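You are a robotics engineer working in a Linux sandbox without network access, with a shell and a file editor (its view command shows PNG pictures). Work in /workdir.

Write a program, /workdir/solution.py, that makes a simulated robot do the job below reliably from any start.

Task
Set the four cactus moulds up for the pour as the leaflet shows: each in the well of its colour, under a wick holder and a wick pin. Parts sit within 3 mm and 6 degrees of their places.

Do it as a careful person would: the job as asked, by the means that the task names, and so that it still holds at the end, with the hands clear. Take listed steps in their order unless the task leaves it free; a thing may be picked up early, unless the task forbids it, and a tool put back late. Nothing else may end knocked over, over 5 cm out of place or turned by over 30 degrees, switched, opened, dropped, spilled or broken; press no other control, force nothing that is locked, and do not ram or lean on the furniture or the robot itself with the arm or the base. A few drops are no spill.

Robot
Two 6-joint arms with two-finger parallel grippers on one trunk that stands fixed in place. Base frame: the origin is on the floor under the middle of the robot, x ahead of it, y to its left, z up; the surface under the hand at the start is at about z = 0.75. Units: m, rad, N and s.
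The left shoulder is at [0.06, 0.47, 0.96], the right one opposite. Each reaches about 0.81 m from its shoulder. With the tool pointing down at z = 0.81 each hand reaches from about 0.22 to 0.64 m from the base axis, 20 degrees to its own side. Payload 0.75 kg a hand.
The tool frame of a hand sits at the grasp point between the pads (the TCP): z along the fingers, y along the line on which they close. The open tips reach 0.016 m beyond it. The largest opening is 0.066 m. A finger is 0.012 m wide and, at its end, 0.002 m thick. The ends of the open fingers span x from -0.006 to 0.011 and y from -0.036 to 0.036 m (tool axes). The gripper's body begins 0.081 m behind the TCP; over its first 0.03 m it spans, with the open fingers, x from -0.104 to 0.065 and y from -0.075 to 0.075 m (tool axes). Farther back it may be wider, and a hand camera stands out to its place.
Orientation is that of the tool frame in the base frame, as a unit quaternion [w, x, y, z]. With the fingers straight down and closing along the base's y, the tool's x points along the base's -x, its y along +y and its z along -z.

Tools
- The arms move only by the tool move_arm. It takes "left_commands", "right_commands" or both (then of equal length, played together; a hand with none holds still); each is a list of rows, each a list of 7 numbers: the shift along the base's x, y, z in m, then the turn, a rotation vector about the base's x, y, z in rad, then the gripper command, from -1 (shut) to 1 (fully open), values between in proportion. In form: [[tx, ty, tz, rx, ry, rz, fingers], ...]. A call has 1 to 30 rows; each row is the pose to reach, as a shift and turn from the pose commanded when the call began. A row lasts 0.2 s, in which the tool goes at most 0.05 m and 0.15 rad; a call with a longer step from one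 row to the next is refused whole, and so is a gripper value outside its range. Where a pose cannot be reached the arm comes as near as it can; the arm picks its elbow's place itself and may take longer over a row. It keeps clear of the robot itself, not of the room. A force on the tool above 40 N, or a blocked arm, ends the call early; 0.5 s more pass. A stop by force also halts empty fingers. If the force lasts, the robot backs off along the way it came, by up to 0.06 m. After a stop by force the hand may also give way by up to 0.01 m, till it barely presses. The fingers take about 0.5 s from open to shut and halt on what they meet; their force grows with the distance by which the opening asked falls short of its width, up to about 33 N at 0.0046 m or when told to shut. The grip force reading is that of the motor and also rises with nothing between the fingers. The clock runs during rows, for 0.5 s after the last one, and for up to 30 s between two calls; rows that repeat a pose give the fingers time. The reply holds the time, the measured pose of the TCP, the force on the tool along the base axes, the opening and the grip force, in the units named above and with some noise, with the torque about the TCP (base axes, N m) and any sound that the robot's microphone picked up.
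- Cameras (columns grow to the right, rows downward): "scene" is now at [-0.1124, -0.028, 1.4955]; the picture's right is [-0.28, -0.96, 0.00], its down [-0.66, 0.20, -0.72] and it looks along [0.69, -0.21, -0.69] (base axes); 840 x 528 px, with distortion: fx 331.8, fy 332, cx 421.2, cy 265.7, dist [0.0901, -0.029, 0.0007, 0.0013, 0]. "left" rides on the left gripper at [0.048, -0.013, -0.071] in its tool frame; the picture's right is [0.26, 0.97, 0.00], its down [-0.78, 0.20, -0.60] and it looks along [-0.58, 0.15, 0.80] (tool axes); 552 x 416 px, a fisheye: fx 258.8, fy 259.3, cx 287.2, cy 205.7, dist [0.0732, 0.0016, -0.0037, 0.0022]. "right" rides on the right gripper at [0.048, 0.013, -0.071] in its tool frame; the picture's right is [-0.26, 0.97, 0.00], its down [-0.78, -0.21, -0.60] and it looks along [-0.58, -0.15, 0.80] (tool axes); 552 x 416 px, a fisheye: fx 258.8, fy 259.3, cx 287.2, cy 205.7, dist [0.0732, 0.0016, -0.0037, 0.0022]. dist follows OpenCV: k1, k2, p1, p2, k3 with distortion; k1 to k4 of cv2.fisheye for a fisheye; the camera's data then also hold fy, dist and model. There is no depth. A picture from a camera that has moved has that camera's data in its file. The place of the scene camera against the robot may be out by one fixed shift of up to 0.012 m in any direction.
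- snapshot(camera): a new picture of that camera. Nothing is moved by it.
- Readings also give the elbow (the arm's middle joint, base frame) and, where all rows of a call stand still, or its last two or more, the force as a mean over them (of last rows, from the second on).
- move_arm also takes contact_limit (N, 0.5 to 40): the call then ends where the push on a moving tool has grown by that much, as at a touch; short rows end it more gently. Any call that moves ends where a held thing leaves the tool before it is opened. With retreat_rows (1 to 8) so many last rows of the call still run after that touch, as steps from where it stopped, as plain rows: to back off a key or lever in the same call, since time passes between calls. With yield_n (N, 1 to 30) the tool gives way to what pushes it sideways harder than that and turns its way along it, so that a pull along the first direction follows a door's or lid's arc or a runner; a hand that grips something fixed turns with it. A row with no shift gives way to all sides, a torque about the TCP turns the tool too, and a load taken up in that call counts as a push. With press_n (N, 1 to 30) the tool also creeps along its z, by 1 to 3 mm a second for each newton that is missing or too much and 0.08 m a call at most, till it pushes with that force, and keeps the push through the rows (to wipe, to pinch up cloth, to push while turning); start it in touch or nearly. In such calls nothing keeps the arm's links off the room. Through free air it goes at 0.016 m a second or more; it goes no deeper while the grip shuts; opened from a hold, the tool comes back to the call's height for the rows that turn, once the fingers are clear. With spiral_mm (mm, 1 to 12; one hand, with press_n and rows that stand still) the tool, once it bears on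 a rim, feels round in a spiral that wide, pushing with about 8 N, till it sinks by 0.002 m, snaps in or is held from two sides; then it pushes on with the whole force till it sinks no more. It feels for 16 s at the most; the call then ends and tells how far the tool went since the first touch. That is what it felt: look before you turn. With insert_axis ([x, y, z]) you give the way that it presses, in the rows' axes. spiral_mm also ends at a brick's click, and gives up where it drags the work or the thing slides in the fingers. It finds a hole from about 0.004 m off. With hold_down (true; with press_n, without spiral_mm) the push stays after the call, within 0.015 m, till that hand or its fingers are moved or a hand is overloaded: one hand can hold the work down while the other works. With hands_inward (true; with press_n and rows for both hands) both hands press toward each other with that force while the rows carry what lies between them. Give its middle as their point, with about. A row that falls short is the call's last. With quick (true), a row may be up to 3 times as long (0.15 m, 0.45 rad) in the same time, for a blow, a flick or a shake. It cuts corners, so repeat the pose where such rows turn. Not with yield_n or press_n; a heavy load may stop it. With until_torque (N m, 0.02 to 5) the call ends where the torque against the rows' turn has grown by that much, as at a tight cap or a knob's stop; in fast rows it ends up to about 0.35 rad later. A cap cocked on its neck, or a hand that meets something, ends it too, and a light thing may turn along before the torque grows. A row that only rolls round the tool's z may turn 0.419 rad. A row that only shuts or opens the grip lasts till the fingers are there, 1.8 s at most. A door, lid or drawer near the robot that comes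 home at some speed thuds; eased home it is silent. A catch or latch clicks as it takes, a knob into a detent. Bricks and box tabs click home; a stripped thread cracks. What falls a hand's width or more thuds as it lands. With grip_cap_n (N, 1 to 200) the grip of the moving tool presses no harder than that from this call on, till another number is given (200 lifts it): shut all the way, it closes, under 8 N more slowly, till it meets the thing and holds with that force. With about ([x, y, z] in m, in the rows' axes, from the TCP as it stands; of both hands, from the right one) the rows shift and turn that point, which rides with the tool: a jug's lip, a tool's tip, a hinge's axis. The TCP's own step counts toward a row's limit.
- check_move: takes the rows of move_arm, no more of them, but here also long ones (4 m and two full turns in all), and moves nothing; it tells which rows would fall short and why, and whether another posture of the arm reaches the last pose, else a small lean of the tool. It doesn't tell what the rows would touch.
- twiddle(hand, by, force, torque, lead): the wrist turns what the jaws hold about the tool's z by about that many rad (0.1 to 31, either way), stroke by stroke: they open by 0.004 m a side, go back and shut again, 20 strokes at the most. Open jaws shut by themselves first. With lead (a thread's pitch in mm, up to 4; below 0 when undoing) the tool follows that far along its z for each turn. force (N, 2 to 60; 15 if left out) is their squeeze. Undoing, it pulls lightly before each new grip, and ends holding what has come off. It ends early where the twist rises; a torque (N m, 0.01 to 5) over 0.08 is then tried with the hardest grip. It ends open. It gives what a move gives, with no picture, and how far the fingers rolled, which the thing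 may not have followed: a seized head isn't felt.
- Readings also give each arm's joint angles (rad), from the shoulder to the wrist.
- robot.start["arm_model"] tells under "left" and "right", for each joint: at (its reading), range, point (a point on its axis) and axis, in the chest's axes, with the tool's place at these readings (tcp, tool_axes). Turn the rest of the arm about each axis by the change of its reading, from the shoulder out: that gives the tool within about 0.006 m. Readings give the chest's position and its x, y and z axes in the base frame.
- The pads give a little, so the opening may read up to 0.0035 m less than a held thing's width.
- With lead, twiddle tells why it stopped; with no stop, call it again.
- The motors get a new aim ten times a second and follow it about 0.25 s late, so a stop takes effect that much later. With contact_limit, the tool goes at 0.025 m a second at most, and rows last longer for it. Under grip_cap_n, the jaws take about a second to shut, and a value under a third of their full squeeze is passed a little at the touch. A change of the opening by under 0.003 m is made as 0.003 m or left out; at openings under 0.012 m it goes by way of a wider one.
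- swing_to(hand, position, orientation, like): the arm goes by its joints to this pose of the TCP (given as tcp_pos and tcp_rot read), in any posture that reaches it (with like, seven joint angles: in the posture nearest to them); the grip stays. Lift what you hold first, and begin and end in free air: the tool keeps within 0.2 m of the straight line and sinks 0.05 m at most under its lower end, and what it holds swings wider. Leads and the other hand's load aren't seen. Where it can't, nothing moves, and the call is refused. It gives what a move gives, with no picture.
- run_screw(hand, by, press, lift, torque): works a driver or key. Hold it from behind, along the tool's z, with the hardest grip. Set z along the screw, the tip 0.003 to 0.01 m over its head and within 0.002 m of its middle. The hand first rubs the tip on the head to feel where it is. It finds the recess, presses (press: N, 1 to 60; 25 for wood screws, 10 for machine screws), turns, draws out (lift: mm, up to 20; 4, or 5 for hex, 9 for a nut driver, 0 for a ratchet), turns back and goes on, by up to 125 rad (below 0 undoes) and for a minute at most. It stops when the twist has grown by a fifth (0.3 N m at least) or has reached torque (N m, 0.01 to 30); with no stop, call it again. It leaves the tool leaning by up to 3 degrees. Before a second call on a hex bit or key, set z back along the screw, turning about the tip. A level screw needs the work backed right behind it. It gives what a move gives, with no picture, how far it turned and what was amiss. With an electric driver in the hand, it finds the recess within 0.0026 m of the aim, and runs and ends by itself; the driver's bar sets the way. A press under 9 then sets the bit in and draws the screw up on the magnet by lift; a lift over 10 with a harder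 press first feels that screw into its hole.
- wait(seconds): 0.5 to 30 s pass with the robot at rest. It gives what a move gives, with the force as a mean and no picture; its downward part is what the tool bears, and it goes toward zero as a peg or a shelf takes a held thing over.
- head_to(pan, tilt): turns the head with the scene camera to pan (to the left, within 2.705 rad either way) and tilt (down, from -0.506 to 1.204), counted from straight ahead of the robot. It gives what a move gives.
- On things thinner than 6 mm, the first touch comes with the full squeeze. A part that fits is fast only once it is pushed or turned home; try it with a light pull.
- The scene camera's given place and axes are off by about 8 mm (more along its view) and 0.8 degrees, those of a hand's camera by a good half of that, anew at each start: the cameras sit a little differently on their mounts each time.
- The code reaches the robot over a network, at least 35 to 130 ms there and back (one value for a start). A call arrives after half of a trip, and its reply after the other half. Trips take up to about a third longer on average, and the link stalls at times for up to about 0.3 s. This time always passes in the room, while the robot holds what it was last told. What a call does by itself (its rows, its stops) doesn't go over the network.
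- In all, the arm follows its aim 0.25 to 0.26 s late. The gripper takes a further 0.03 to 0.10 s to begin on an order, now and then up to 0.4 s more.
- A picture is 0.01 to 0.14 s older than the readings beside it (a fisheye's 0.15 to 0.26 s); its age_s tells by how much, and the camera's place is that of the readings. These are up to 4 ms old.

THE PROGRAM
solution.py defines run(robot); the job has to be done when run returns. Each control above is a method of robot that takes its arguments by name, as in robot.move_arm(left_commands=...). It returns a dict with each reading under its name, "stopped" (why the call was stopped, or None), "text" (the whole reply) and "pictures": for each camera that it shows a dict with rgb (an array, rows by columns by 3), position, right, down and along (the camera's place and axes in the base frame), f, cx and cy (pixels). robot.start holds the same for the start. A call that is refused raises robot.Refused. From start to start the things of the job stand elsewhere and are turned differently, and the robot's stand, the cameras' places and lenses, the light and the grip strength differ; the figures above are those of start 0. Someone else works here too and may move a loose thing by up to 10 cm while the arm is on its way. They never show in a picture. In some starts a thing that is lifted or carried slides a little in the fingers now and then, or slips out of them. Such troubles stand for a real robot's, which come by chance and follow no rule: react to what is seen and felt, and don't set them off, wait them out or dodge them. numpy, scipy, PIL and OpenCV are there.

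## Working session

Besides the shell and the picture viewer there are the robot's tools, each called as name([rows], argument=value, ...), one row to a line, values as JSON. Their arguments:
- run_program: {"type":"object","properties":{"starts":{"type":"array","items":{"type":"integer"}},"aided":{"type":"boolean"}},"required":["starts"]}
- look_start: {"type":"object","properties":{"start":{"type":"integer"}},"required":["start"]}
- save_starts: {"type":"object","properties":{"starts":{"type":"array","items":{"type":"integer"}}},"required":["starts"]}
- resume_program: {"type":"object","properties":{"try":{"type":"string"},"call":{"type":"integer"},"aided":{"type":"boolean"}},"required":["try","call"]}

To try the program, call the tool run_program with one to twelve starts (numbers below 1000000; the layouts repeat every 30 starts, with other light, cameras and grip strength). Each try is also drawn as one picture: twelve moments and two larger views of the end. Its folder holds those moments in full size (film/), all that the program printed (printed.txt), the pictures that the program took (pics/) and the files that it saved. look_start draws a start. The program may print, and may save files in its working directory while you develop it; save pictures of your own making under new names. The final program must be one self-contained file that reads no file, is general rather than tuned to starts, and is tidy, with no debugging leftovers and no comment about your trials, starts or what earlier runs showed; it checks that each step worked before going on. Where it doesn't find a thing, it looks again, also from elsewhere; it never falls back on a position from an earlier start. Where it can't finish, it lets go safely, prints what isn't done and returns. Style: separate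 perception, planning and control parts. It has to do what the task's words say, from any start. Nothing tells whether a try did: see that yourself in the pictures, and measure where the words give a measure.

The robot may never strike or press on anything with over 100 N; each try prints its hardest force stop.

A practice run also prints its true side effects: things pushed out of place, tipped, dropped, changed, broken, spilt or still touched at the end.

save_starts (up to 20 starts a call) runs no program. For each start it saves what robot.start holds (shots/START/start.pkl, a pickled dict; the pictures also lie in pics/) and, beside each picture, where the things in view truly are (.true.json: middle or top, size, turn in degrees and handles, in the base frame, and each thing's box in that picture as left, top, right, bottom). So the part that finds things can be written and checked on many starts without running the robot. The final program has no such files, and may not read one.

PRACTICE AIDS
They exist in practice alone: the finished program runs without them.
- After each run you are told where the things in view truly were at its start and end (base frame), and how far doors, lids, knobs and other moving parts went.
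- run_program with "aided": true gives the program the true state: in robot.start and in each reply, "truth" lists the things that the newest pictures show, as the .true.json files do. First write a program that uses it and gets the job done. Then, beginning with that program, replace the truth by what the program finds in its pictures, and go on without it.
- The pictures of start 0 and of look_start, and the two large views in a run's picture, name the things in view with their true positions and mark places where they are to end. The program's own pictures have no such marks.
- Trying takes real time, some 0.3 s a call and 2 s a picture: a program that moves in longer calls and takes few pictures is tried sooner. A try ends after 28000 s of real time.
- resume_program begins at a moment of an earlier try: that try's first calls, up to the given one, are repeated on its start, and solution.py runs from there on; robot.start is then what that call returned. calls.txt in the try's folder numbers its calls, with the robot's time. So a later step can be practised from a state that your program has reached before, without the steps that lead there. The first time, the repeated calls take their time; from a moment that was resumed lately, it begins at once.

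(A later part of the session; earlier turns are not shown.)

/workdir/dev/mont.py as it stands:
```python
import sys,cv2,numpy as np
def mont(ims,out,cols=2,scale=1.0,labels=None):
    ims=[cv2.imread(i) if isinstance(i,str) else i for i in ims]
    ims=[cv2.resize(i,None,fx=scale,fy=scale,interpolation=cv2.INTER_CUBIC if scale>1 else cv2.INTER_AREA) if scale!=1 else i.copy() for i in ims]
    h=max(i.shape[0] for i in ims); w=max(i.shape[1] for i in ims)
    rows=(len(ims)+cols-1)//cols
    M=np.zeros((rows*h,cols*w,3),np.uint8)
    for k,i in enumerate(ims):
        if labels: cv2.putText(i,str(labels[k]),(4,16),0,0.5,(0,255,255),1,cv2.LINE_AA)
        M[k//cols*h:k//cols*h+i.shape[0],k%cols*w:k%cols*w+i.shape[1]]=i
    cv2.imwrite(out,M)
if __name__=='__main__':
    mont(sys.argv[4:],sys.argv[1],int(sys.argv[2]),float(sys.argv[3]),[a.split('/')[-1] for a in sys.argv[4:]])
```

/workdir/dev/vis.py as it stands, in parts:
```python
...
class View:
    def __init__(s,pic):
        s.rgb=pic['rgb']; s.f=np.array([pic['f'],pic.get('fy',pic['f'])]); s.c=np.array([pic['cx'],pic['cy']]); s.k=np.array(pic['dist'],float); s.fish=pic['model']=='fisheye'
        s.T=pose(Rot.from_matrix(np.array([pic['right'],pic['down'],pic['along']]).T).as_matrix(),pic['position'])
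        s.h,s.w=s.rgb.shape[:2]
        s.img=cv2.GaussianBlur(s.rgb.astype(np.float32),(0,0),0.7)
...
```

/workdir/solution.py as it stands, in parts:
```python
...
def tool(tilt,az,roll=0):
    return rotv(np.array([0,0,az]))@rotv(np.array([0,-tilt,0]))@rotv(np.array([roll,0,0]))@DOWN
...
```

```bash
mkdir -p /workdir/src; cd /workdir; cat > src/00_geometry.py <<'EOF'
"""Sets four cactus moulds up for the pour: mould, wick holder and wick pin at each well.

Parts of the file:
  geometry    poses and rotations
  shapes      what the kit and the fingers look like
  perception  cameras, fitting shapes to pictures, finding things
  planning    the arm's kinematics, choice of hand and grasp
  control     moving a soft arm exactly
  the job     pick, place, check, and what to do after a mishap

A pose is a 4x4 matrix.  A small change of a pose is [turn, shift] in its own axes.
Lengths are in metres and angles in radians.
"""
from collections import namedtuple

import cv2
import numpy as np
from scipy.spatial import ConvexHull
from scipy.spatial.transform import Rotation

# ============================================================================ geometry

MM = 1e-3
DEG = np.pi / 180
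X, Y, Z = np.eye(3)


def turn(vector):
    """The rotation matrix of a rotation vector."""
    return cv2.Rodrigues(np.asarray(vector, float))[0]


def turn_vector(matrix):
    return Rotation.from_matrix(matrix).as_rotvec()


def pose(rotation=None, position=(0, 0, 0)):
    T = np.eye(4)
    T[:3, 3] = position
    if rotation is not None:
        T[:3, :3] = rotation
    return T


def inverse(T):
    return pose(T[:3, :3].T, -T[:3, :3].T @ T[:3, 3])


def transform(T, points):
    return np.asarray(points) @ T[:3, :3].T + T[:3, 3]


def nudged(T, change):
    return T @ pose(turn(change[:3]), change[3:])


def change_between(A, B):
    """The change that takes pose A to pose B."""
    D = inverse(A) @ B
    return np.r_[turn_vector(D[:3, :3]), D[:3, 3]]


def shifted(T, shift):
    """The pose T moved along the axes of the frame it is given in."""
    return pose(T[:3, :3], T[:3, 3] + shift)


def adjoint(T):
    """Takes a change given in the axes of T to the frame that T is given in."""
    R = T[:3, :3]
    return np.block([[R, np.zeros((3, 3))], [np.cross(T[:3, 3], R.T).T, R]])


def unit(v):
    return v / np.maximum(np.linalg.norm(v, axis=-1, keepdims=True), 1e-12)


def angle_between(a, b):
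    return float(np.arccos(np.clip(unit(a) @ unit(b), -1, 1)))


def heading(direction):
    return float(np.arctan2(direction[1], direction[0]))


def spread(turns, shifts):
    """A covariance of a pose from standard deviations in degrees and millimetres."""
    return np.diag(np.r_[np.broadcast_to(turns, 3) * DEG, np.broadcast_to(shifts, 3) * MM] ** 2)

EOF
cat > src/10_shapes.py <<'EOF'

# ============================================================================== shapes
# A shape gives the edges that show from a viewpoint, and the convex solids that hide
# what lies behind them.  Each has its origin in the middle of its foot, with z up.

COLOURS = ("purple", "yellow", "blue", "pink")
RGB = {
    "wood": (170, 115, 75), "wood side": (85, 55, 32), "post": (225, 170, 115),
    "post side": (135, 88, 48), "brass": (170, 100, 25), "board": (140, 138, 138),
    "border": (215, 180, 130), "white": (208, 198, 188), "white side": (125, 118, 108),
    "holder": (225, 172, 100), "hole": (95, 58, 35), "black": (45, 40, 42),
    "purple ring": (170, 120, 190), "yellow ring": (228, 198, 92),
    "blue ring": (155, 185, 220), "pink ring": (245, 162, 178),
    "purple": (135, 88, 165), "yellow": (205, 172, 48), "blue": (85, 135, 178), "pink": (205, 105, 135),
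}
DARK_FLOOR = 15.0           # added to a pixel's value before it is used in a ratio

# point, tangent, outward direction, expected colour step outward (zero: any) and weight
Edges = namedtuple("Edges", "point tangent outward step weight")


def log_colour(name):
    return np.log(np.array(RGB[name]) + DARK_FLOOR)


def colour_step(inner, outer):
    return log_colour(outer) - log_colour(inner)


def hue_step(inner, outer):
    """A colour step without its brightness, which shading makes unreliable."""
    step = colour_step(inner, outer)
    return step - step.mean()


def make_edges(point, tangent, outward, step, weight=1.0):
    shape = np.shape(point)
    return Edges(np.asarray(point), np.broadcast_to(tangent, shape), np.broadcast_to(outward, shape),
                 np.broadcast_to(step, shape), np.broadcast_to(weight, shape[:1]))


def join(parts):
    return Edges(*(np.concatenate(column) for column in zip(*parts)))


def select(edges, which):
    return Edges(*(column[which] for column in edges))


def moved_edges(edges, T):
    R = T[:3, :3]
    return Edges(transform(T, edges.point), edges.tangent @ R.T, edges.outward @ R.T, edges.step, edges.weight)


def line(a, b, count, outward, step, weight=1.0):
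    a, b = np.array(a, float), np.array(b, float)
    along = (np.arange(count)[:, None] + 0.5) / count
    return make_edges(a + (b - a) * along, unit(b - a), np.array(outward, float), step, weight)


def spokes(count, first=0.0, last=2 * np.pi):
    angle = first + (last - first) * (np.arange(count) + 0.5) / count
    return np.stack([np.cos(angle), np.sin(angle), 0 * angle], 1)


def circle(centre, radius, count, step, weight=1.0, first=0.0, last=2 * np.pi):
    out = spokes(count, first, last)
    return make_edges(np.array(centre) + radius * out, np.cross(Z, out), out, step, weight)


def rod_sides(foot, radius, low, high, count, eye, step, weight=1.0):
    """The two outlines of an upright rod, as seen from eye."""
    foot = np.array([foot[0], foot[1], 0.0])
    towards = (eye - foot) * [1, 1, 0]
    cosine = radius / max(np.linalg.norm(towards), 1.01 * radius)
    towards = unit(towards)
    parts = []
    for side in (-1, 1):
        out = towards * cosine + side * np.cross(Z, towards) * np.sqrt(1 - cosine ** 2)
        parts.append(line(foot + radius * out + Z * low, foot + radius * out + Z * high, count, out, step, weight))
    return join(parts)


def box_top(centre, half, height, inset, pitch, eye, to_side, to_ground, weight=1.0):
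    """The rim of a box's top.  A rim whose side face shows only as a sliver is left out."""
    centre, parts = np.array(centre, float), []
    for axis in (0, 1):
        along, reach = np.eye(3)[1 - axis], half[1 - axis] - inset
        for side in (-1, 1):
            out = side * np.eye(3)[axis]
            middle = centre + out * half[axis]
            rim = line(middle - along * reach, middle + along * reach, max(2, int(2 * reach / pitch)), out, to_ground, weight)
            sight = eye - rim.point
            side_angle = height * (sight @ out) / np.sum(sight ** 2, 1)
            rim = rim._replace(step=np.where(side_angle[:, None] > 0, to_side, to_ground))
            parts.append(select(rim, (side_angle < 0) | (side_angle > 0.012)))
    return join(parts)


def outline(points, eye, count, step, weight=1.0):
    """The outline of the convex body round these points, as seen from eye."""
    axis = unit(points.mean(0) - eye)
    across = unit(np.cross(axis, np.eye(3)[np.argmin(np.abs(axis))]))
    plane = np.array([across, np.cross(axis, across)])
    flat = (points - eye) @ plane.T / ((points - eye) @ axis)[:, None]
    corner = ConvexHull(flat).vertices
    after = np.roll(corner, -1)
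    sides = flat[after] - flat[corner]
    length = np.linalg.norm(sides, axis=1)
    ends = np.cumsum(length)
    at = (np.arange(count) + 0.5) / count * ends[-1]
    k = np.searchsorted(ends, at)
    share = ((at - ends[k]) / length[k] + 1)[:, None]
    first, second = points[corner[k]], points[after[k]]
    outward = unit(sides[k] @ [[0, -1], [1, 0]]) @ plane
    return make_edges(first + share * (second - first), unit(second - first), outward, step, weight)


def lathe(profile, count=36):
    """Points on a body of revolution with this list of (radius, height)."""
    return np.vstack([radius * spokes(count) + Z * height for radius, height in profile])


def solid(points):
    """The faces (normal, offset) of the convex body round these points."""
    return np.unique(np.round(ConvexHull(points).equations, 7), axis=0)


def box_corners(centre, half_x, half_y, low, high):
    return np.array([[centre[0] + i * half_x, centre[1] + j * half_y, z]
                     for i in (-1, 1) for j in (-1, 1) for z in (low, high)])


class Stand:
    """The wooden stand: four wells along y, each ringed in its colour, between two posts with pegs."""
    HALF = (53.8 * MM, 164.9 * MM)
    TOP, WELL_FLOOR, POST_TOP, PEG_TOP = 22.4 * MM, 8 * MM, 49 * MM, 60 * MM
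    RING, WELL = (28.13 * MM, 31.8 * MM), 26.4 * MM
    POST_X, POST_HALF, PEG = 41 * MM, 6.85 * MM, 1.73 * MM
    WELL_Y = dict(zip(COLOURS, (-120 * MM, -40 * MM, 40 * MM, 120 * MM)))

    def __init__(self):
        self.posts = [(side * self.POST_X, y) for y in self.WELL_Y.values() for side in (-1, 1)]
        self.solids = [solid(box_corners(post, 7 * MM, 7 * MM, 0, self.POST_TOP - 0.3 * MM)) for post in self.posts]
        self.solids.append(solid(box_corners((0, 0), *self.HALF, 0, self.TOP - 0.5 * MM)))

    def edges(self, eye):
        parts = [box_top((0, 0, self.TOP - 0.4 * MM), self.HALF, self.TOP, 8 * MM, 7 * MM, eye,
                         colour_step("wood", "wood side"), hue_step("wood", "board"), 0.4)]
        for colour, y in self.WELL_Y.items():
            step = colour_step("wood", colour + " ring")
            parts.append(circle((0, y, self.TOP), self.RING[0], 40, step))
            parts.append(circle((0, y, self.TOP), self.RING[1], 40, -step))
        for post in self.posts:
            parts.append(box_top((*post, self.POST_TOP), (self.POST_HALF,) * 2, self.POST_TOP - self.TOP, 1 * MM,
                                 2.9 * MM, eye, colour_step("post", "post side"), colour_step("post", "wood")))
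            parts.append(rod_sides(post, self.PEG, self.POST_TOP + 2 * MM, self.PEG_TOP - 3 * MM, 3, eye,
                                   colour_step("brass", "post"), 0.7))
        return join(parts)


class Board:
    """The board under the kit, with its border, the holders' rails and the pins' block."""
    HALF, BORDER = (130 * MM, 360 * MM), 3.7 * MM
    RAILS = ((25 * MM, -270 * MM), (95 * MM, -270 * MM))
    RAIL_HALF, RAIL_TOP = (3.9 * MM, 75 * MM), 12 * MM
    BLOCK, BLOCK_HALF, BLOCK_TOP = (-70 * MM, -245 * MM), (11.9 * MM, 90 * MM), 47 * MM

    def __init__(self):
        self.solids = [solid(box_corners(self.BLOCK, *self.BLOCK_HALF, 0, self.BLOCK_TOP - 0.3 * MM))]

    def edges(self, eye):
        step = colour_step("board", "border")
        inner = np.array(self.HALF) - self.BORDER
        to_side, to_board = colour_step("white", "white side"), colour_step("white", "board")
        parts = [box_top((0, 0, 0), inner, 0, 12 * MM, 9 * MM, eye + 0, step, step, 0.7)] if False else []
        for half, sign in ((inner, 1), (self.HALF, -1)):
            for axis in (0, 1):
                along = np.eye(3)[1 - axis] * (half[1 - axis] - 15 * MM)
                for side in (-1, 1):
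                    out = side * np.eye(3)[axis]
                    middle = out * half[axis]
                    parts.append(line(middle - along, middle + along, (60, 24)[axis], out, sign * step, 0.7))
        for rail in self.RAILS:
            parts.append(box_top((*rail, self.RAIL_TOP), self.RAIL_HALF, self.RAIL_TOP, 1.5 * MM, 5 * MM, eye,
                                 to_side, to_board, 0.7))
        parts.append(box_top((*self.BLOCK, self.BLOCK_TOP), self.BLOCK_HALF, self.BLOCK_TOP, 3 * MM, 4.5 * MM, eye,
                             to_side, to_board))
        return join(parts)


class Mould:
    """A ribbed cup that narrows at its foot."""
    RADIUS, HEIGHT = 25.5 * MM, 40 * MM
    PROFILE = ((21 * MM, 0), (24.5 * MM, 8 * MM), (25.2 * MM, 20 * MM), (25 * MM, 32 * MM), (23.5 * MM, 40 * MM))

    def __init__(self, colour):
        self.colour = colour
        self.points = lathe(self.PROFILE)
        self.solids = [solid(lathe([(23.5 * MM, 2 * MM), (23.5 * MM, 39 * MM)], 12))]

    def edges(self, eye):
        return outline(self.points, eye, 70, hue_step(self.colour, "board"))


class Holder:
    """A flat stick along x with round ends and three holes."""
    HALF_LENGTH, HALF_WIDTH, HEIGHT = 55.6 * MM, 6.9 * MM, 5 * MM
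    HOLES = ((-41 * MM, 3.23 * MM), (0.0, 2.74 * MM), (41 * MM, 3.23 * MM))

    def __init__(self):
        self.solids = [solid(box_corners((0, 0), 53 * MM, 6.8 * MM, 0, self.HEIGHT - 0.3 * MM))]

    def edges(self, eye):
        top, straight = self.HEIGHT, self.HALF_LENGTH - self.HALF_WIDTH
        step = hue_step("holder", "board")
        parts = [circle((x, 0, top), radius, 12, colour_step("hole", "holder"), 1.3) for x, radius in self.HOLES]
        for side in (-1, 1):
            y = side * self.HALF_WIDTH
            parts.append(line((-straight, y, top), (straight, y, top), 18, side * Y, step, 0.7))
            first = -side * np.pi / 2
            parts.append(circle((side * straight, 0, top), self.HALF_WIDTH, 6, step, 0.7, first, first + np.pi))
        return join(parts)


class Pin:
    """A thin shaft under a black head.  Its origin is the tip."""
    LENGTH, SHAFT, HEAD_RADIUS = 60 * MM, 44 * MM, 6.8 * MM

    def __init__(self):
        self.points = lathe(((self.HEAD_RADIUS, self.SHAFT), (self.HEAD_RADIUS, self.LENGTH - 1.5 * MM),
                             (self.HEAD_RADIUS - 1.5 * MM, self.LENGTH)), 24)
        self.solids = [solid(lathe(((6.2 * MM, self.SHAFT + 0.5 * MM), (6.2 * MM, self.LENGTH - 1 * MM)), 8))]

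    def edges(self, eye):
        return outline(self.points, eye, 28, colour_step("black", "white side"))


class Fingers:
    """The two fingers at some opening, in the tool frame."""
    TIP_X, TIP_Z = 2.5 * MM, 16 * MM
    WEDGE = np.array([[-1.2, 0, 16], [7, 0, 16], [-1.2, 2, 16], [8.4, 2, 16], [-29, 6, -60], [27, 7, -60],
                      [-25, 35, -60], [23.5, 35, -60]]) * MM
    KNUCKLE = np.array([[x, y, z] for y in (5, 35) for x, z in ((18, -25), (29, -38), (32, -50), (28, -65), (0, -65))]) * MM

    def __init__(self, width):
        self.width = width
        self.solids = [solid((part + Y * width / 2) * [1, side, 1]) for side in (-1, 1) for part in (self.WEDGE, self.KNUCKLE)]

    def edges(self, eye):
        lines = (((7.9, 3.4, 12.7), (14.1, 14.6, -12.7), 12, (1, 1, 0)),
                 ((4.6, 0, 16), (0.2, 0, 16.05), 5, (0, 0, 1)),
                 ((-2.7, 0.32, 12), (-20.8, 5.37, -37.3), 14, (-1, -1, 0)))
        parts = []
        for side in (-1, 1):
            for a, b, count, outward in lines:
                a, b = ((np.array(end) * MM + Y * self.width / 2) * [1, side, 1] for end in (a, b))
                parts.append(line(a, b, count, np.array(outward) * [1, side, 1], colour_step("black", "board")))
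        return join(parts)

EOF
sed -i 's/(7.9, 3.4, 12.7), (14.1, 14.6, -12.7)/(9.06, 3.42, 12.72), (14.09, 14.55, -12.7)/; /if False else \[\]/c\        parts = []' src/10_shapes.py
cat > src/20_fitting.py <<'EOF'

# ========================================================================== perception

class View:
    """One picture, with the lens that took it and the pose that the robot read for it."""

    def __init__(self, picture):
        self.rgb = np.asarray(picture["rgb"])
        self.image = cv2.GaussianBlur(self.rgb.astype(np.float32), (0, 0), 0.7)
        self.size = np.array(self.rgb.shape[1::-1])
        self.focal = np.array([picture["f"], picture.get("fy", picture["f"])])
        self.centre = np.array([picture["cx"], picture["cy"]])
        self.lens = np.r_[np.array(picture.get("dist", ()), float), np.zeros(5)]
        self.fisheye = picture.get("model") == "fisheye"
        axes = np.array([picture["right"], picture["down"], picture["along"]]).T
        self.read = pose(Rotation.from_matrix(axes).as_matrix(), picture["position"])

    def project(self, points):
        """Pixels of points that are given in the camera's frame."""
        k = self.lens
        if self.fisheye:
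            r = np.maximum(np.hypot(points[..., 0], points[..., 1]), 1e-12)
            angle = np.minimum(np.arctan2(r, points[..., 2]), 1.6)
            q = angle ** 2
            flat = points[..., :2] * (angle * (1 + q * (k[0] + q * (k[1] + q * (k[2] + q * k[3])))) / r)[..., None]
        else:
            x, y = np.moveaxis(points[..., :2] / np.maximum(points[..., 2:], 1e-3), -1, 0)
            q = np.minimum(x * x + y * y, 2.5)
            gain = 1 + q * (k[0] + q * (k[1] + q * k[4]))
            flat = np.stack([x * gain + 2 * k[2] * x * y + k[3] * (q + 2 * x * x),
                             y * gain + k[2] * (q + 2 * y * y) + 2 * k[3] * x * y], -1)
        return flat * self.focal + self.centre

    def slopes(self, points):
        """How the pixels of these points move with the points, (n, 2, 3)."""
        here = self.project(points)
        return np.stack([(self.project(points + 1e-5 * axis) - here) / 1e-5 for axis in np.eye(3)], -1)

    def shows(self, pixels, margin=4):
        inside = np.all((pixels > margin) & (pixels < self.size - 1 - margin), -1)
        if self.fisheye:
            inside &= np.linalg.norm(pixels - self.size / 2, axis=-1) < 0.5 * self.size[0]
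        return inside

    def sample(self, pixels, image=None):
        grid = np.asarray(pixels, np.float32).reshape(len(pixels), -1, 2)
        values = cv2.remap(self.image if image is None else image, grid[..., 0], grid[..., 1],
                           cv2.INTER_LINEAR, borderMode=cv2.BORDER_REPLICATE)
        return values.reshape(np.shape(pixels)[:-1] + (-1,))


class Body:
    """A shape at a pose; doubt is the covariance of that pose, or None where it counts as known."""

    def __init__(self, shape, at, doubt=None):
        self.shape, self.at, self.doubt = shape, at, doubt


def hidden(points, eye, bodies):
    """Which points a solid of these bodies hides from eye."""
    result = np.zeros(len(points), bool)
    for body in bodies:
        back = inverse(body.at)
        start = transform(back, points)
        way = transform(back, eye) - start
        for faces in body.shape.solids:
            height, rate = start @ faces[:, :3].T + faces[:, 3], way @ faces[:, :3].T
            crossing = -height / np.where(np.abs(rate) < 1e-12, 1e-12, rate)
            enter = np.where(rate < 0, crossing, 0).max(1)
            leave = np.where(rate >= 0, crossing, 1).min(1)
            result |= np.maximum(enter, 0) < np.minimum(leave, 1)
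    return result


def visible_edges(view, camera, body, others, clearance=1.2 * MM):
    """The edges of a body, in its own frame, that lie in the picture with nothing before or close beside them."""
    eye = camera[:3, 3]
    edges = body.shape.edges(transform(inverse(body.at), eye))
    edges = select(edges, view.shows(view.project(transform(inverse(camera) @ body.at, edges.point))))
    placed = moved_edges(edges, body.at)
    others = [other for other in others if other is not body]
    beside = np.vstack([placed.point + side * clearance * placed.outward for side in (-1, 1)])
    blocked = hidden(beside, eye, others).reshape(2, -1).any(0)
    if not isinstance(body.shape, Fingers):
        blocked |= hidden(placed.point + 0.3 * MM * placed.outward, eye, [body])
    return select(edges, ~blocked)


def edge_pixels(view, seen):
    """Pixels, outward picture normals and pixel slopes of edges given in the camera's frame."""
    slopes = view.slopes(seen.point)
    tangent = unit(np.einsum("nij,nj->ni", slopes, seen.tangent))
    normal = tangent @ [[0, -1], [1, 0]]
    normal *= np.sign(np.einsum("ni,nij,nj->n", normal, slopes, seen.outward) + 1e-9)[:, None]
    return view.project(seen.point), normal, slopes


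def search_edges(view, pixels, normals, steps, reach):
    """How far along its normal each edge truly lies, in pixels, and whether it was found."""
    offsets = np.arange(-reach - 1.5, reach + 1.51, 0.5)
    across = pixels[:, None] + offsets[:, None] * normals[:, None]
    along = (normals @ [[0, 1], [-1, 0]])[:, None]
    profile = sum(view.sample(across + k * along) for k in (-1, 0, 1)) / 3
    rise = profile[:, 4:] - profile[:, :-4]
    level = (profile[:, 4:] + profile[:, :-4]) / 2 + DARK_FLOOR
    expected = unit(steps)[:, None]
    free = ~steps.any(1)[:, None]

    def strength(gradient):
        match = np.sum(gradient * expected, 2)
        rest = gradient - match[..., None] * expected
        rest = np.linalg.norm(rest - rest.mean(2, keepdims=True), axis=2)
        return np.where(free, np.linalg.norm(gradient, axis=2), match - 0.5 * rest)

    offsets, rows = offsets[2:-2], np.arange(len(pixels))
    score = strength(rise / level)
    peak = (score[:, 1:-1] >= score[:, :-2]) & (score[:, 1:-1] >= score[:, 2:])
    full = np.where(free[:, 0], 0.3, 0.45 * np.linalg.norm(steps, axis=1))[:, None]
    merit = peak * np.minimum(score[:, 1:-1] / full, 1) * np.exp(-0.4 * (offsets[1:-1] / reach) ** 2)
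    best = np.argmax(merit, 1) + 1
    found = peak[rows, best - 1] & (score[rows, best] > np.maximum(0.2 * full[:, 0], 0.04))
    even = rise / level[rows, best][:, None]
    even = np.where(free, np.linalg.norm(even, axis=2), np.sum(even * expected, 2))
    near = np.clip(best[:, None] + [-1, 0, 1], 1, even.shape[1] - 2)
    best = near[rows, np.argmax(even[rows[:, None], near], 1)]
    before, top, after = (even[rows, best + k] for k in (-1, 0, 1))
    fraction = np.clip(0.5 * (before - after) / np.minimum(before - 2 * top + after, -1e-9), -1, 1)
    return offsets[best] + 0.5 * fraction, found


# camera pose and its covariance; per body: pose, covariance, edges matched, edges looked for
Fit = namedtuple("Fit", "camera doubt bodies")
BodyFit = namedtuple("BodyFit", "at doubt matched sought")
PIXEL_NOISE = 0.6


def fit(view, camera, doubt, bodies, blockers=(), first=None, reaches=(6, 4, 2.5, 1.5, 1.5)):
    """Adjusts the camera (if doubt is given) and each doubtful body till their edges lie on the picture's.

    The given poses are the prior.  first maps "camera" or a body to another pose to begin from.
    """
    first = first or {}
    priors = [camera] + [body.at for body in bodies]
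    doubts = [doubt] + [body.doubt for body in bodies]
    now = [first.get("camera", camera)] + [first.get(body, body.at) for body in bodies]
    free = [k for k, d in enumerate(doubts) if d is not None]
    place = {k: slice(6 * i, 6 * i + 6) for i, k in enumerate(free)}
    stiffness = np.zeros((6 * len(free),) * 2)
    for k in free:
        stiffness[place[k], place[k]] = np.linalg.inv(doubts[k])

    for round_, reach in enumerate(reaches):
        if round_ % 2 == 0:
            placed = [Body(body.shape, at) for body, at in zip(bodies, now[1:])]
            edges = [visible_edges(view, now[0], body, placed + list(blockers)) for body in placed]
        owner = np.repeat(np.arange(1, len(now)), [len(e.point) for e in edges])
        if not len(owner):
            return Fit(now[0], doubt, [BodyFit(body.at, body.doubt, 0, 0) for body in bodies])
        relative = [inverse(now[0]) @ at for at in now]
        seen = join([moved_edges(e, T) for e, T in zip(edges, relative[1:])])
        pixels, normals, slopes = edge_pixels(view, seen)
        offset, found = search_edges(view, pixels, normals, seen.step, reach)
        pull = np.einsum("ni,nij->nj", normals, slopes)
        lever = np.hstack([np.cross(seen.point, pull), pull])
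        jacobian = np.zeros((len(owner), len(stiffness)))
        for k in free:
            if k == 0:
                jacobian[:, place[k]] = -lever
            else:
                jacobian[owner == k, place[k]] = lever[owner == k] @ adjoint(relative[k])
        strayed = np.concatenate([change_between(priors[k], now[k]) for k in free] + [[]])
        change = np.zeros(len(stiffness))
        for scale in (0.8 * reach, 0.5 * reach, 0.3 * reach, 0.3 * reach):
            weight = found * seen.weight ** 2 / (1 + ((offset - jacobian @ change) / scale) ** 2) ** 2 / PIXEL_NOISE ** 2
            information = jacobian.T @ (jacobian * weight[:, None]) + stiffness
            change = np.linalg.solve(information, jacobian.T @ (weight * offset) - stiffness @ strayed)
        for k in free:
            now[k] = nudged(now[k], change[place[k]])

    matched = found & (np.abs(offset - jacobian @ change) < 1.0)
    covariance = np.linalg.inv(information)
    after = [covariance[place[k], place[k]] if k in place else None for k in range(len(now))]
    return Fit(now[0], after[0], [BodyFit(now[k], after[k], int(matched[owner == k].sum()), int((owner == k).sum()))
                                  for k in range(1, len(now))])


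def rough_changes(view, seen, to_camera, doubt, count=3, limit=76):
    """Likely changes of a pose whose doubt is too wide for fit, best first.

    seen are the edges in the camera's frame; to_camera takes a change of that pose to their motion in this frame.
    """
    if len(seen.point) < 8:
        return [np.zeros(6)]
    rng = np.random.default_rng(0)
    seen = select(seen, rng.permutation(len(seen.point))[:220])
    pixels, normals, slopes = edge_pixels(view, seen)
    motion = np.concatenate([np.cross(seen.point[:, None], slopes), slopes], 2) @ to_camera
    radius = int(np.clip(3 * np.sqrt(np.einsum("nij,jk,nik->n", motion, doubt, motion).max()), 12, limit) / 2)
    logs = np.log(cv2.GaussianBlur(view.image, (0, 0), 0.8) + DARK_FLOOR)
    rises = np.concatenate(np.gradient(logs, axis=(1, 0)), 2)
    rises = np.pad(rises, ((2 * radius + 2,) * 2, (2 * radius + 2,) * 2, (0, 0)))
    maps = np.empty((len(pixels), 2 * radius + 1, 2 * radius + 1), np.float32)
    for k, (u, v) in enumerate(np.round(pixels).astype(int) + 2):
        patch = rises[v:v + 4 * radius + 1, u:u + 4 * radius + 1]
        step = seen.step[k] if seen.step[k].any() else np.full(3, 0.3)
        match = patch @ np.outer(normals[k], step / (0.2 * step @ step)).astype(np.float32).ravel()
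        match = np.clip(match if seen.step[k].any() else np.abs(match), 0, 1)
        near = 0.5 * cv2.dilate(match, np.ones((3, 3))) + 0.5 * cv2.dilate(match, np.ones((7, 7)))
        maps[k] = near[::2, ::2]
    stiffness = np.linalg.inv(doubt)
    moves = (motion / 2).reshape(-1, 6).T.astype(np.float32)

    def merit(changes):
        cell = np.clip(changes.astype(np.float32) @ moves + (radius + 0.5), 0, 2 * radius).astype(np.int32)
        support = maps[np.arange(len(maps)), cell[:, 1::2], cell[:, ::2]].mean(1)
        return support - 0.004 * np.sum((changes @ stiffness) * changes, 1)

    metric = np.einsum("nij,nik->jk", motion, motion) / len(motion)

    def best_apart(changes, keep, apart):
        order = changes[np.argsort(-merit(changes))[:600]]
        kept = []
        while len(order) and len(kept) < keep:
            kept.append(order[0])
            gap = order - order[0]
            order = order[np.sum((gap @ metric) * gap, 1) > apart ** 2]
        return np.array(kept)

    changes = rng.standard_normal((12000, 6)) @ np.linalg.cholesky(doubt).T * 1.2
    for keep, pixels_off in ((40, 4.0), (20, 2.5), (10, 1.2)):
        kept = best_apart(changes, keep, pixels_off)
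        jitter = np.linalg.cholesky(np.linalg.inv(metric / pixels_off ** 2 + 2 * stiffness))
        changes = np.vstack([kept, np.repeat(kept, 100, 0) + rng.standard_normal((100 * len(kept), 6)) @ jitter.T * 0.7])
    return list(best_apart(changes, count, 4.0))


def share_matched(fits):
    return sum(f.matched for f in fits) / max(sum(f.sought for f in fits), 1)


def locate_camera(view, camera, doubt, bodies, blockers=()):
    """Fits a camera whose pose may be well off, trying the likely rough poses in turn."""
    everything = list(bodies) + list(blockers)
    seen = join([moved_edges(visible_edges(view, camera, body, everything), inverse(camera) @ body.at) for body in bodies])
    best = None
    for change in rough_changes(view, seen, -np.eye(6), doubt):
        result = fit(view, camera, doubt, bodies, blockers, {"camera": nudged(camera, change)})
        if best is None or sum(f.matched for f in result.bodies) > sum(f.matched for f in best.bodies):
            best = result
        if share_matched(best.bodies) > 0.7:
            break
    return best


def locate_body(view, camera, body, blockers=()):
    """Fits one body whose pose may be well off, from a known camera pose."""
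    relative = inverse(camera) @ body.at
    seen = moved_edges(visible_edges(view, camera, body, blockers), relative)
    best = None
    for change in rough_changes(view, seen, adjoint(relative), body.doubt):
        result = fit(view, camera, None, [body], blockers, {body: nudged(body.at, change)}, (4, 3, 2, 1.5, 1.5)).bodies[0]
        if best is None or result.matched > best.matched:
            best = result
        if share_matched([best]) > 0.8:
            break
    return best

EOF
cat > dev/lib.py <<'EOF'
import glob,pickle,sys,time,json
exec(''.join(open(f).read() for f in sorted(glob.glob('/workdir/src/*.py'))))
sys.path.insert(0,'/workdir/dev')
from mont import mont
np.set_printoptions(precision=2,suppress=True,linewidth=200)
def q2R(q): return Rotation.from_quat([q[1],q[2],q[3],q[0]]).as_matrix()
def dots(view,uv,scale=2,col=(0,255,0),im=None):
    if im is None: im=cv2.resize(view.rgb[...,::-1],None,fx=scale,fy=scale,interpolation=cv2.INTER_CUBIC)
    for u in np.asarray(uv).reshape(-1,2):
        if np.all(np.abs(u)<5000): cv2.circle(im,(int(((u[0]+.5)*scale-.5)*8),int(((u[1]+.5)*scale-.5)*8)),7,col,-1,cv2.LINE_AA,3)
    return im
def overlay(view,camera,bodies,blockers=(),scale=1.6):
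    im=dots(view,[],scale)
    for b in bodies:
        e=moved_edges(visible_edges(view,camera,b,list(bodies)+list(blockers)),inverse(camera)@b.at)
        if not len(e.point): continue
        px,n,_=edge_pixels(view,e); o,f=search_edges(view,px,n,e.step,1.5); g=f&(np.abs(o)<1)
        dots(view,px[g],scale,(0,255,0),im); dots(view,px[~g],scale,(0,0,255),im)
    return im
SC=np.array([57.296]*3+[1e3]*3)
def kit(S,d=True):
    S=np.array([S[0],S[1],0.759]); B=[Body(Stand(),pose(None,S)),Body(Board(),pose(None,S+[-0.06,0,0]))]
    B+=[Body(Holder(),pose(None,S+[0,-0.21-0.04*i,0.012])) for i in range(4)]
    B+=[Body(Pin(),pose(None,S+[-0.13,-0.17-0.05*i,0.003])) for i in range(4)]
    B+=[Body(Mould(c),pose(None,S+o),spread(0.01,[2,2,.01]) if d else None) for c,o in zip(COLOURS,([-.1,.217,0],[0,.217,0],[-.1,.305,0],[0,.305,0]))]
    return B
EOF
cat > dev/cal2.py <<'EOF'
exec(open('/workdir/dev/lib.py').read())
_,MNT=pickle.load(open('dev/fing1.pkl','rb')); _,NOM=None,None
sys.modules.setdefault('vis',__import__('vis'))
NOM=pickle.load(open('dev/fing.pkl','rb'))[1]
out=[];ims=[]
for s in (0,3,1):
    L=pickle.load(open(f'runs/006_start{s}/log.pkl','rb')); B=kit(L[0]['S'])
    for e in L:
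        if 'pic' in e and e['cam']!='scene' and e['tag'] in('','grip1'):
            h=e['cam']; v=View(e['pic']); M=MNT[s,h]; tool=v.read@inverse(NOM[h]); cam=tool@M
            doubt=adjoint(inverse(M))@spread(3.5,7)@adjoint(inverse(M)).T
            t=time.time(); F=Fingers(last[h+'_gripper_width'])
            r=locate_camera(v,cam,doubt,B,[Body(F,tool)])
            r=fit(v,cam,doubt,B,[Body(F,r.camera@inverse(M))],{'camera':r.camera},(2,1.5,1.5))
            true=r.camera@inverse(M)
            out.append((s,h,np.array(last[h+'_joint angles']),tool,true,r,v,M,L[0]['S']))
            if s==0: print(h[0],(tool[:3,3]-L[0]['S'])*1e3//1,'rot(w)',turn_vector(true[:3,:3]@tool[:3,:3].T)*57.3,'pos',(true[:3,3]-tool[:3,3])*1e3,'m %.2f %d'%(share_matched(r.bodies),sum(b.sought for b in r.bodies)),'t %.1f'%(time.time()-t))
            if len(out) in(5,12,29,31): ims.append(overlay(v,r.camera,B,[Body(F,true)]))
        elif 'left_tcp_pos' in e: last=e
print([round(share_matched(o[5].bodies),2) for o in out])
pickle.dump([(o[0],o[1],o[2],o[3],o[4],o[5].camera,share_matched(o[5].bodies),o[6].__dict__,o[7],o[8]) for o in out],open('dev/cal2.pkl','wb'))
mont(ims,'v/a.png',2)
EOF
time python3 dev/cal2.py
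```

```text
r [  -3. -252.  119.] rot(w) [ 4.66 -1.23 -2.56] pos [-1.46  5.19  2.54] m 0.91 686 t 0.3
r [   0. -300.   59.] rot(w) [ 4.05 -1.9  -3.24] pos [-0.02  2.71  1.71] m 0.84 448 t 0.2
r [  -4. -224.   47.] rot(w) [ 4.31 -0.88 -3.23] pos [-0.71  4.22  1.88] m 0.88 483 t 0.2
r [ -46. -247.  108.] rot(w) [ 4.51 -0.68 -2.78] pos [-1.65  6.14  2.69] m 0.90 672 t 0.2
r [-121. -300.   96.] rot(w) [ 4.39 -1.05 -3.07] pos [-1.58  6.6   2.36] m 0.90 613 t 0.2
r [-124. -206.   79.] rot(w) [ 4.49  0.21 -3.16] pos [-3.76  7.27  2.91] m 0.87 662 t 0.2
r [-108. -197.   88.] rot(w) [ 3.97 -0.44 -3.64] pos [0.97 2.8  6.5 ] m 0.80 958 t 0.3
r [  -4. -251.   91.] rot(w) [ 4.42 -0.58 -2.6 ] pos [-4.47  1.03  1.96] m 0.83 475 t 0.2
r [   3. -122.  109.] rot(w) [ 4.94  0.26 -2.18] pos [-3.14  5.79  2.7 ] m 0.89 798 t 0.3
r [   2. -120.   73.] rot(w) [ 4.81  0.17 -2.58] pos [-2.66  5.5   2.74] m 0.87 645 t 0.2
r [  -3. -119.   60.] rot(w) [ 4.56  0.62 -2.6 ] pos [-3.91  3.6   1.95] m 0.83 616 t 0.2
r [   1. -121.   71.] rot(w) [ 4.22  1.46 -2.27] pos [-6.75  0.43 -0.1 ] m 0.83 598 t 0.2
r [ -2. -44.  86.] rot(w) [ 4.16  2.1  -1.79] pos [-6.95  0.85 -0.35] m 0.85 652 t 0.3
r [ -1. -37.  80.] rot(w) [ 4.94  0.98 -2.02] pos [-3.96  5.63  3.31] m 0.88 691 t 0.2
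r [ 1. 39. 88.] rot(w) [ 4.98  1.63 -1.2 ] pos [-4.84  4.89  3.75] m 0.87 665 t 0.2
r [-1. 40. 78.] rot(w) [ 4.45  2.12 -1.24] pos [-5.91  3.47  1.38] m 0.87 697 t 0.2
r [ 1. 39. 91.] rot(w) [ 4.6   1.28 -2.23] pos [-1.83  3.56  7.4 ] m 0.89 501 t 0.2
r [ -2. 120.  99.] rot(w) [ 3.95  2.81 -0.06] pos [-6.38  1.45 -1.04] m 0.89 550 t 0.2
r [  1. 119.  75.] rot(w) [ 4.57  1.72 -1.72] pos [-2.33  2.84  7.64] m 0.85 365 t 0.2
r [ -1. 119. 101.] rot(w) [ 4.12  1.53 -2.39] pos [-0.01  0.48  8.68] m 0.82 296 t 0.2
r [-101.   50.   89.] rot(w) [ 4.38  2.31 -2.13] pos [-5.29  6.35  5.89] m 0.89 609 t 0.2
r [-99.   0.  75.] rot(w) [ 4.62  2.05 -2.31] pos [-5.66  7.    4.12] m 0.93 430 t 0.2
r [-53. -41. 124.] rot(w) [ 4.81  1.58 -1.83] pos [-4.74  6.46  3.36] m 0.87 839 t 0.3
r [-50. -40. 136.] rot(w) [ 4.96  1.48 -1.79] pos [-4.97  7.15  4.43] m 0.86 773 t 0.3
r [-31. -40. 171.] rot(w) [ 5.04  1.59 -1.23] pos [-4.82  5.98  3.83] m 0.83 1135 t 0.3
r [-31. -40. 173.] rot(w) [ 5.06  1.59 -1.19] pos [-4.9   6.21  3.8 ] m 0.84 1141 t 0.3
l [-34. 303. 130.] rot(w) [-5.2   1.37 -1.06] pos [-2.85 -3.04  2.92] m 0.80 479 t 0.2
l [ -2. 297.  69.] rot(w) [-5.07  1.01 -0.41] pos [-1.18 -1.24  2.78] m 0.75 273 t 0.2
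l [  1. 218.  60.] rot(w) [-4.89  1.77 -0.69] pos [-1.37 -0.98  3.15] m 0.84 344 t 0.2
l [-98. 218.  54.] rot(w) [-4.11  2.03  0.07] pos [-3.35 -2.06  2.71] m 0.82 289 t 0.2
l [-102.  297.   76.] rot(w) [-3.8   1.2   0.07] pos [-1.06 -3.11  0.03] m 0.85 282 t 0.2
l [-99. 250.  79.] rot(w) [-3.29  0.92  0.69] pos [1.56 2.94 3.57] m 0.70 581 t 0.4
l [ -6. 215.  84.] rot(w) [-4.21  0.09 -0.31] pos [3.34 4.07 2.46] m 0.86 290 t 0.2
l [  2. 220.  81.] rot(w) [-1.88  2.48 -0.11] pos [-3.89  7.68 -3.36] m 0.85 276 t 0.2
l [ -1. 118.  79.] rot(w) [-4.95  3.01 -2.05] pos [-1.53 -0.9   3.42] m 0.88 536 t 0.2
l [  1. 121.  67.] rot(w) [-2.33  3.41 -1.08] pos [-2.13  4.84 -2.03] m 0.91 414 t 0.2
l [ -3. 118.  82.] rot(w) [-3.1   1.25 -0.14] pos [4.06 4.27 5.06] m 0.93 361 t 0.2
l [-1. 39. 91.] rot(w) [-3.04  2.07 -1.18] pos [3.26 4.11 3.83] m 0.88 419 t 0.2
l [ 0. 42. 66.] rot(w) [-2.08  1.31  0.13] pos [6.38 7.76 3.47] m 0.82 458 t 0.2
l [-100.   98.   88.] rot(w) [-3.55  3.3  -0.92] pos [-0.19  0.59  3.75] m 0.76 687 t 0.3
l [-102.  118.   91.] rot(w) [-4.26  3.47 -1.23] pos [-2.91 -1.05  3.48] m 0.85 426 t 0.2
l [-29. 179. 148.] rot(w) [-5.13  2.75 -2.1 ] pos [-2.77 -2.08  3.47] m 0.80 686 t 0.2
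l [-30. 178. 153.] rot(w) [-5.11  2.74 -2.16] pos [-2.71 -2.25  3.28] m 0.77 718 t 0.2
[0.91, 0.84, 0.88, 0.9, 0.9, 0.87, 0.8, 0.83, 0.89, 0.87, 0.83, 0.83, 0.85, 0.88, 0.87, 0.87, 0.89, 0.89, 0.85, 0.82, 0.89, 0.93, 0.87, 0.86, 0.83, 0.84, 0.8, 0.75, 0.84, 0.82, 0.85, 0.7, 0.86, 0.85, 0.88, 0.91, 0.93, 0.88, 0.82, 0.76, 0.85, 0.8, 0.77, 0.92, 0.8, 0.86, 0.89, 0.92, 0.86, 0.74, 0.86, 0.87, 0.87, 0.84, 0.84, 0.85, 0.86, 0.85, 0.86, 0.89, 0.87, 0.84, 0.76, 0.86, 0.87, 0.86, 0.83, 0.84, 0.84, 0.74, 0.72, 0.82, 0.82, 0.86, 0.68, 0.82, 0.85, 0.91, 0.91, 0.88, 0.83, 0.65, 0.7, 0.76, 0.73, 0.91, 0.83, 0.82, 0.89, 0.89, 0.85, 0.8, 0.87, 0.87, 0.86, 0.82, 0.84, 0.88, 0.87, 0.87, 0.93, 0.82, 0.78, 0.85, 0.87, 0.86, 0.85, 0.84, 0.84, 0.82, 0.7, 0.84, 0.74, 0.74, 0.68, 0.82, 0.86, 0.86, 0.94, 0.87, 0.8, 0.81, 0.85, 0.8, 0.8]
real	0m31.805s
user	0m49.477s
sys	0m1.807s
```

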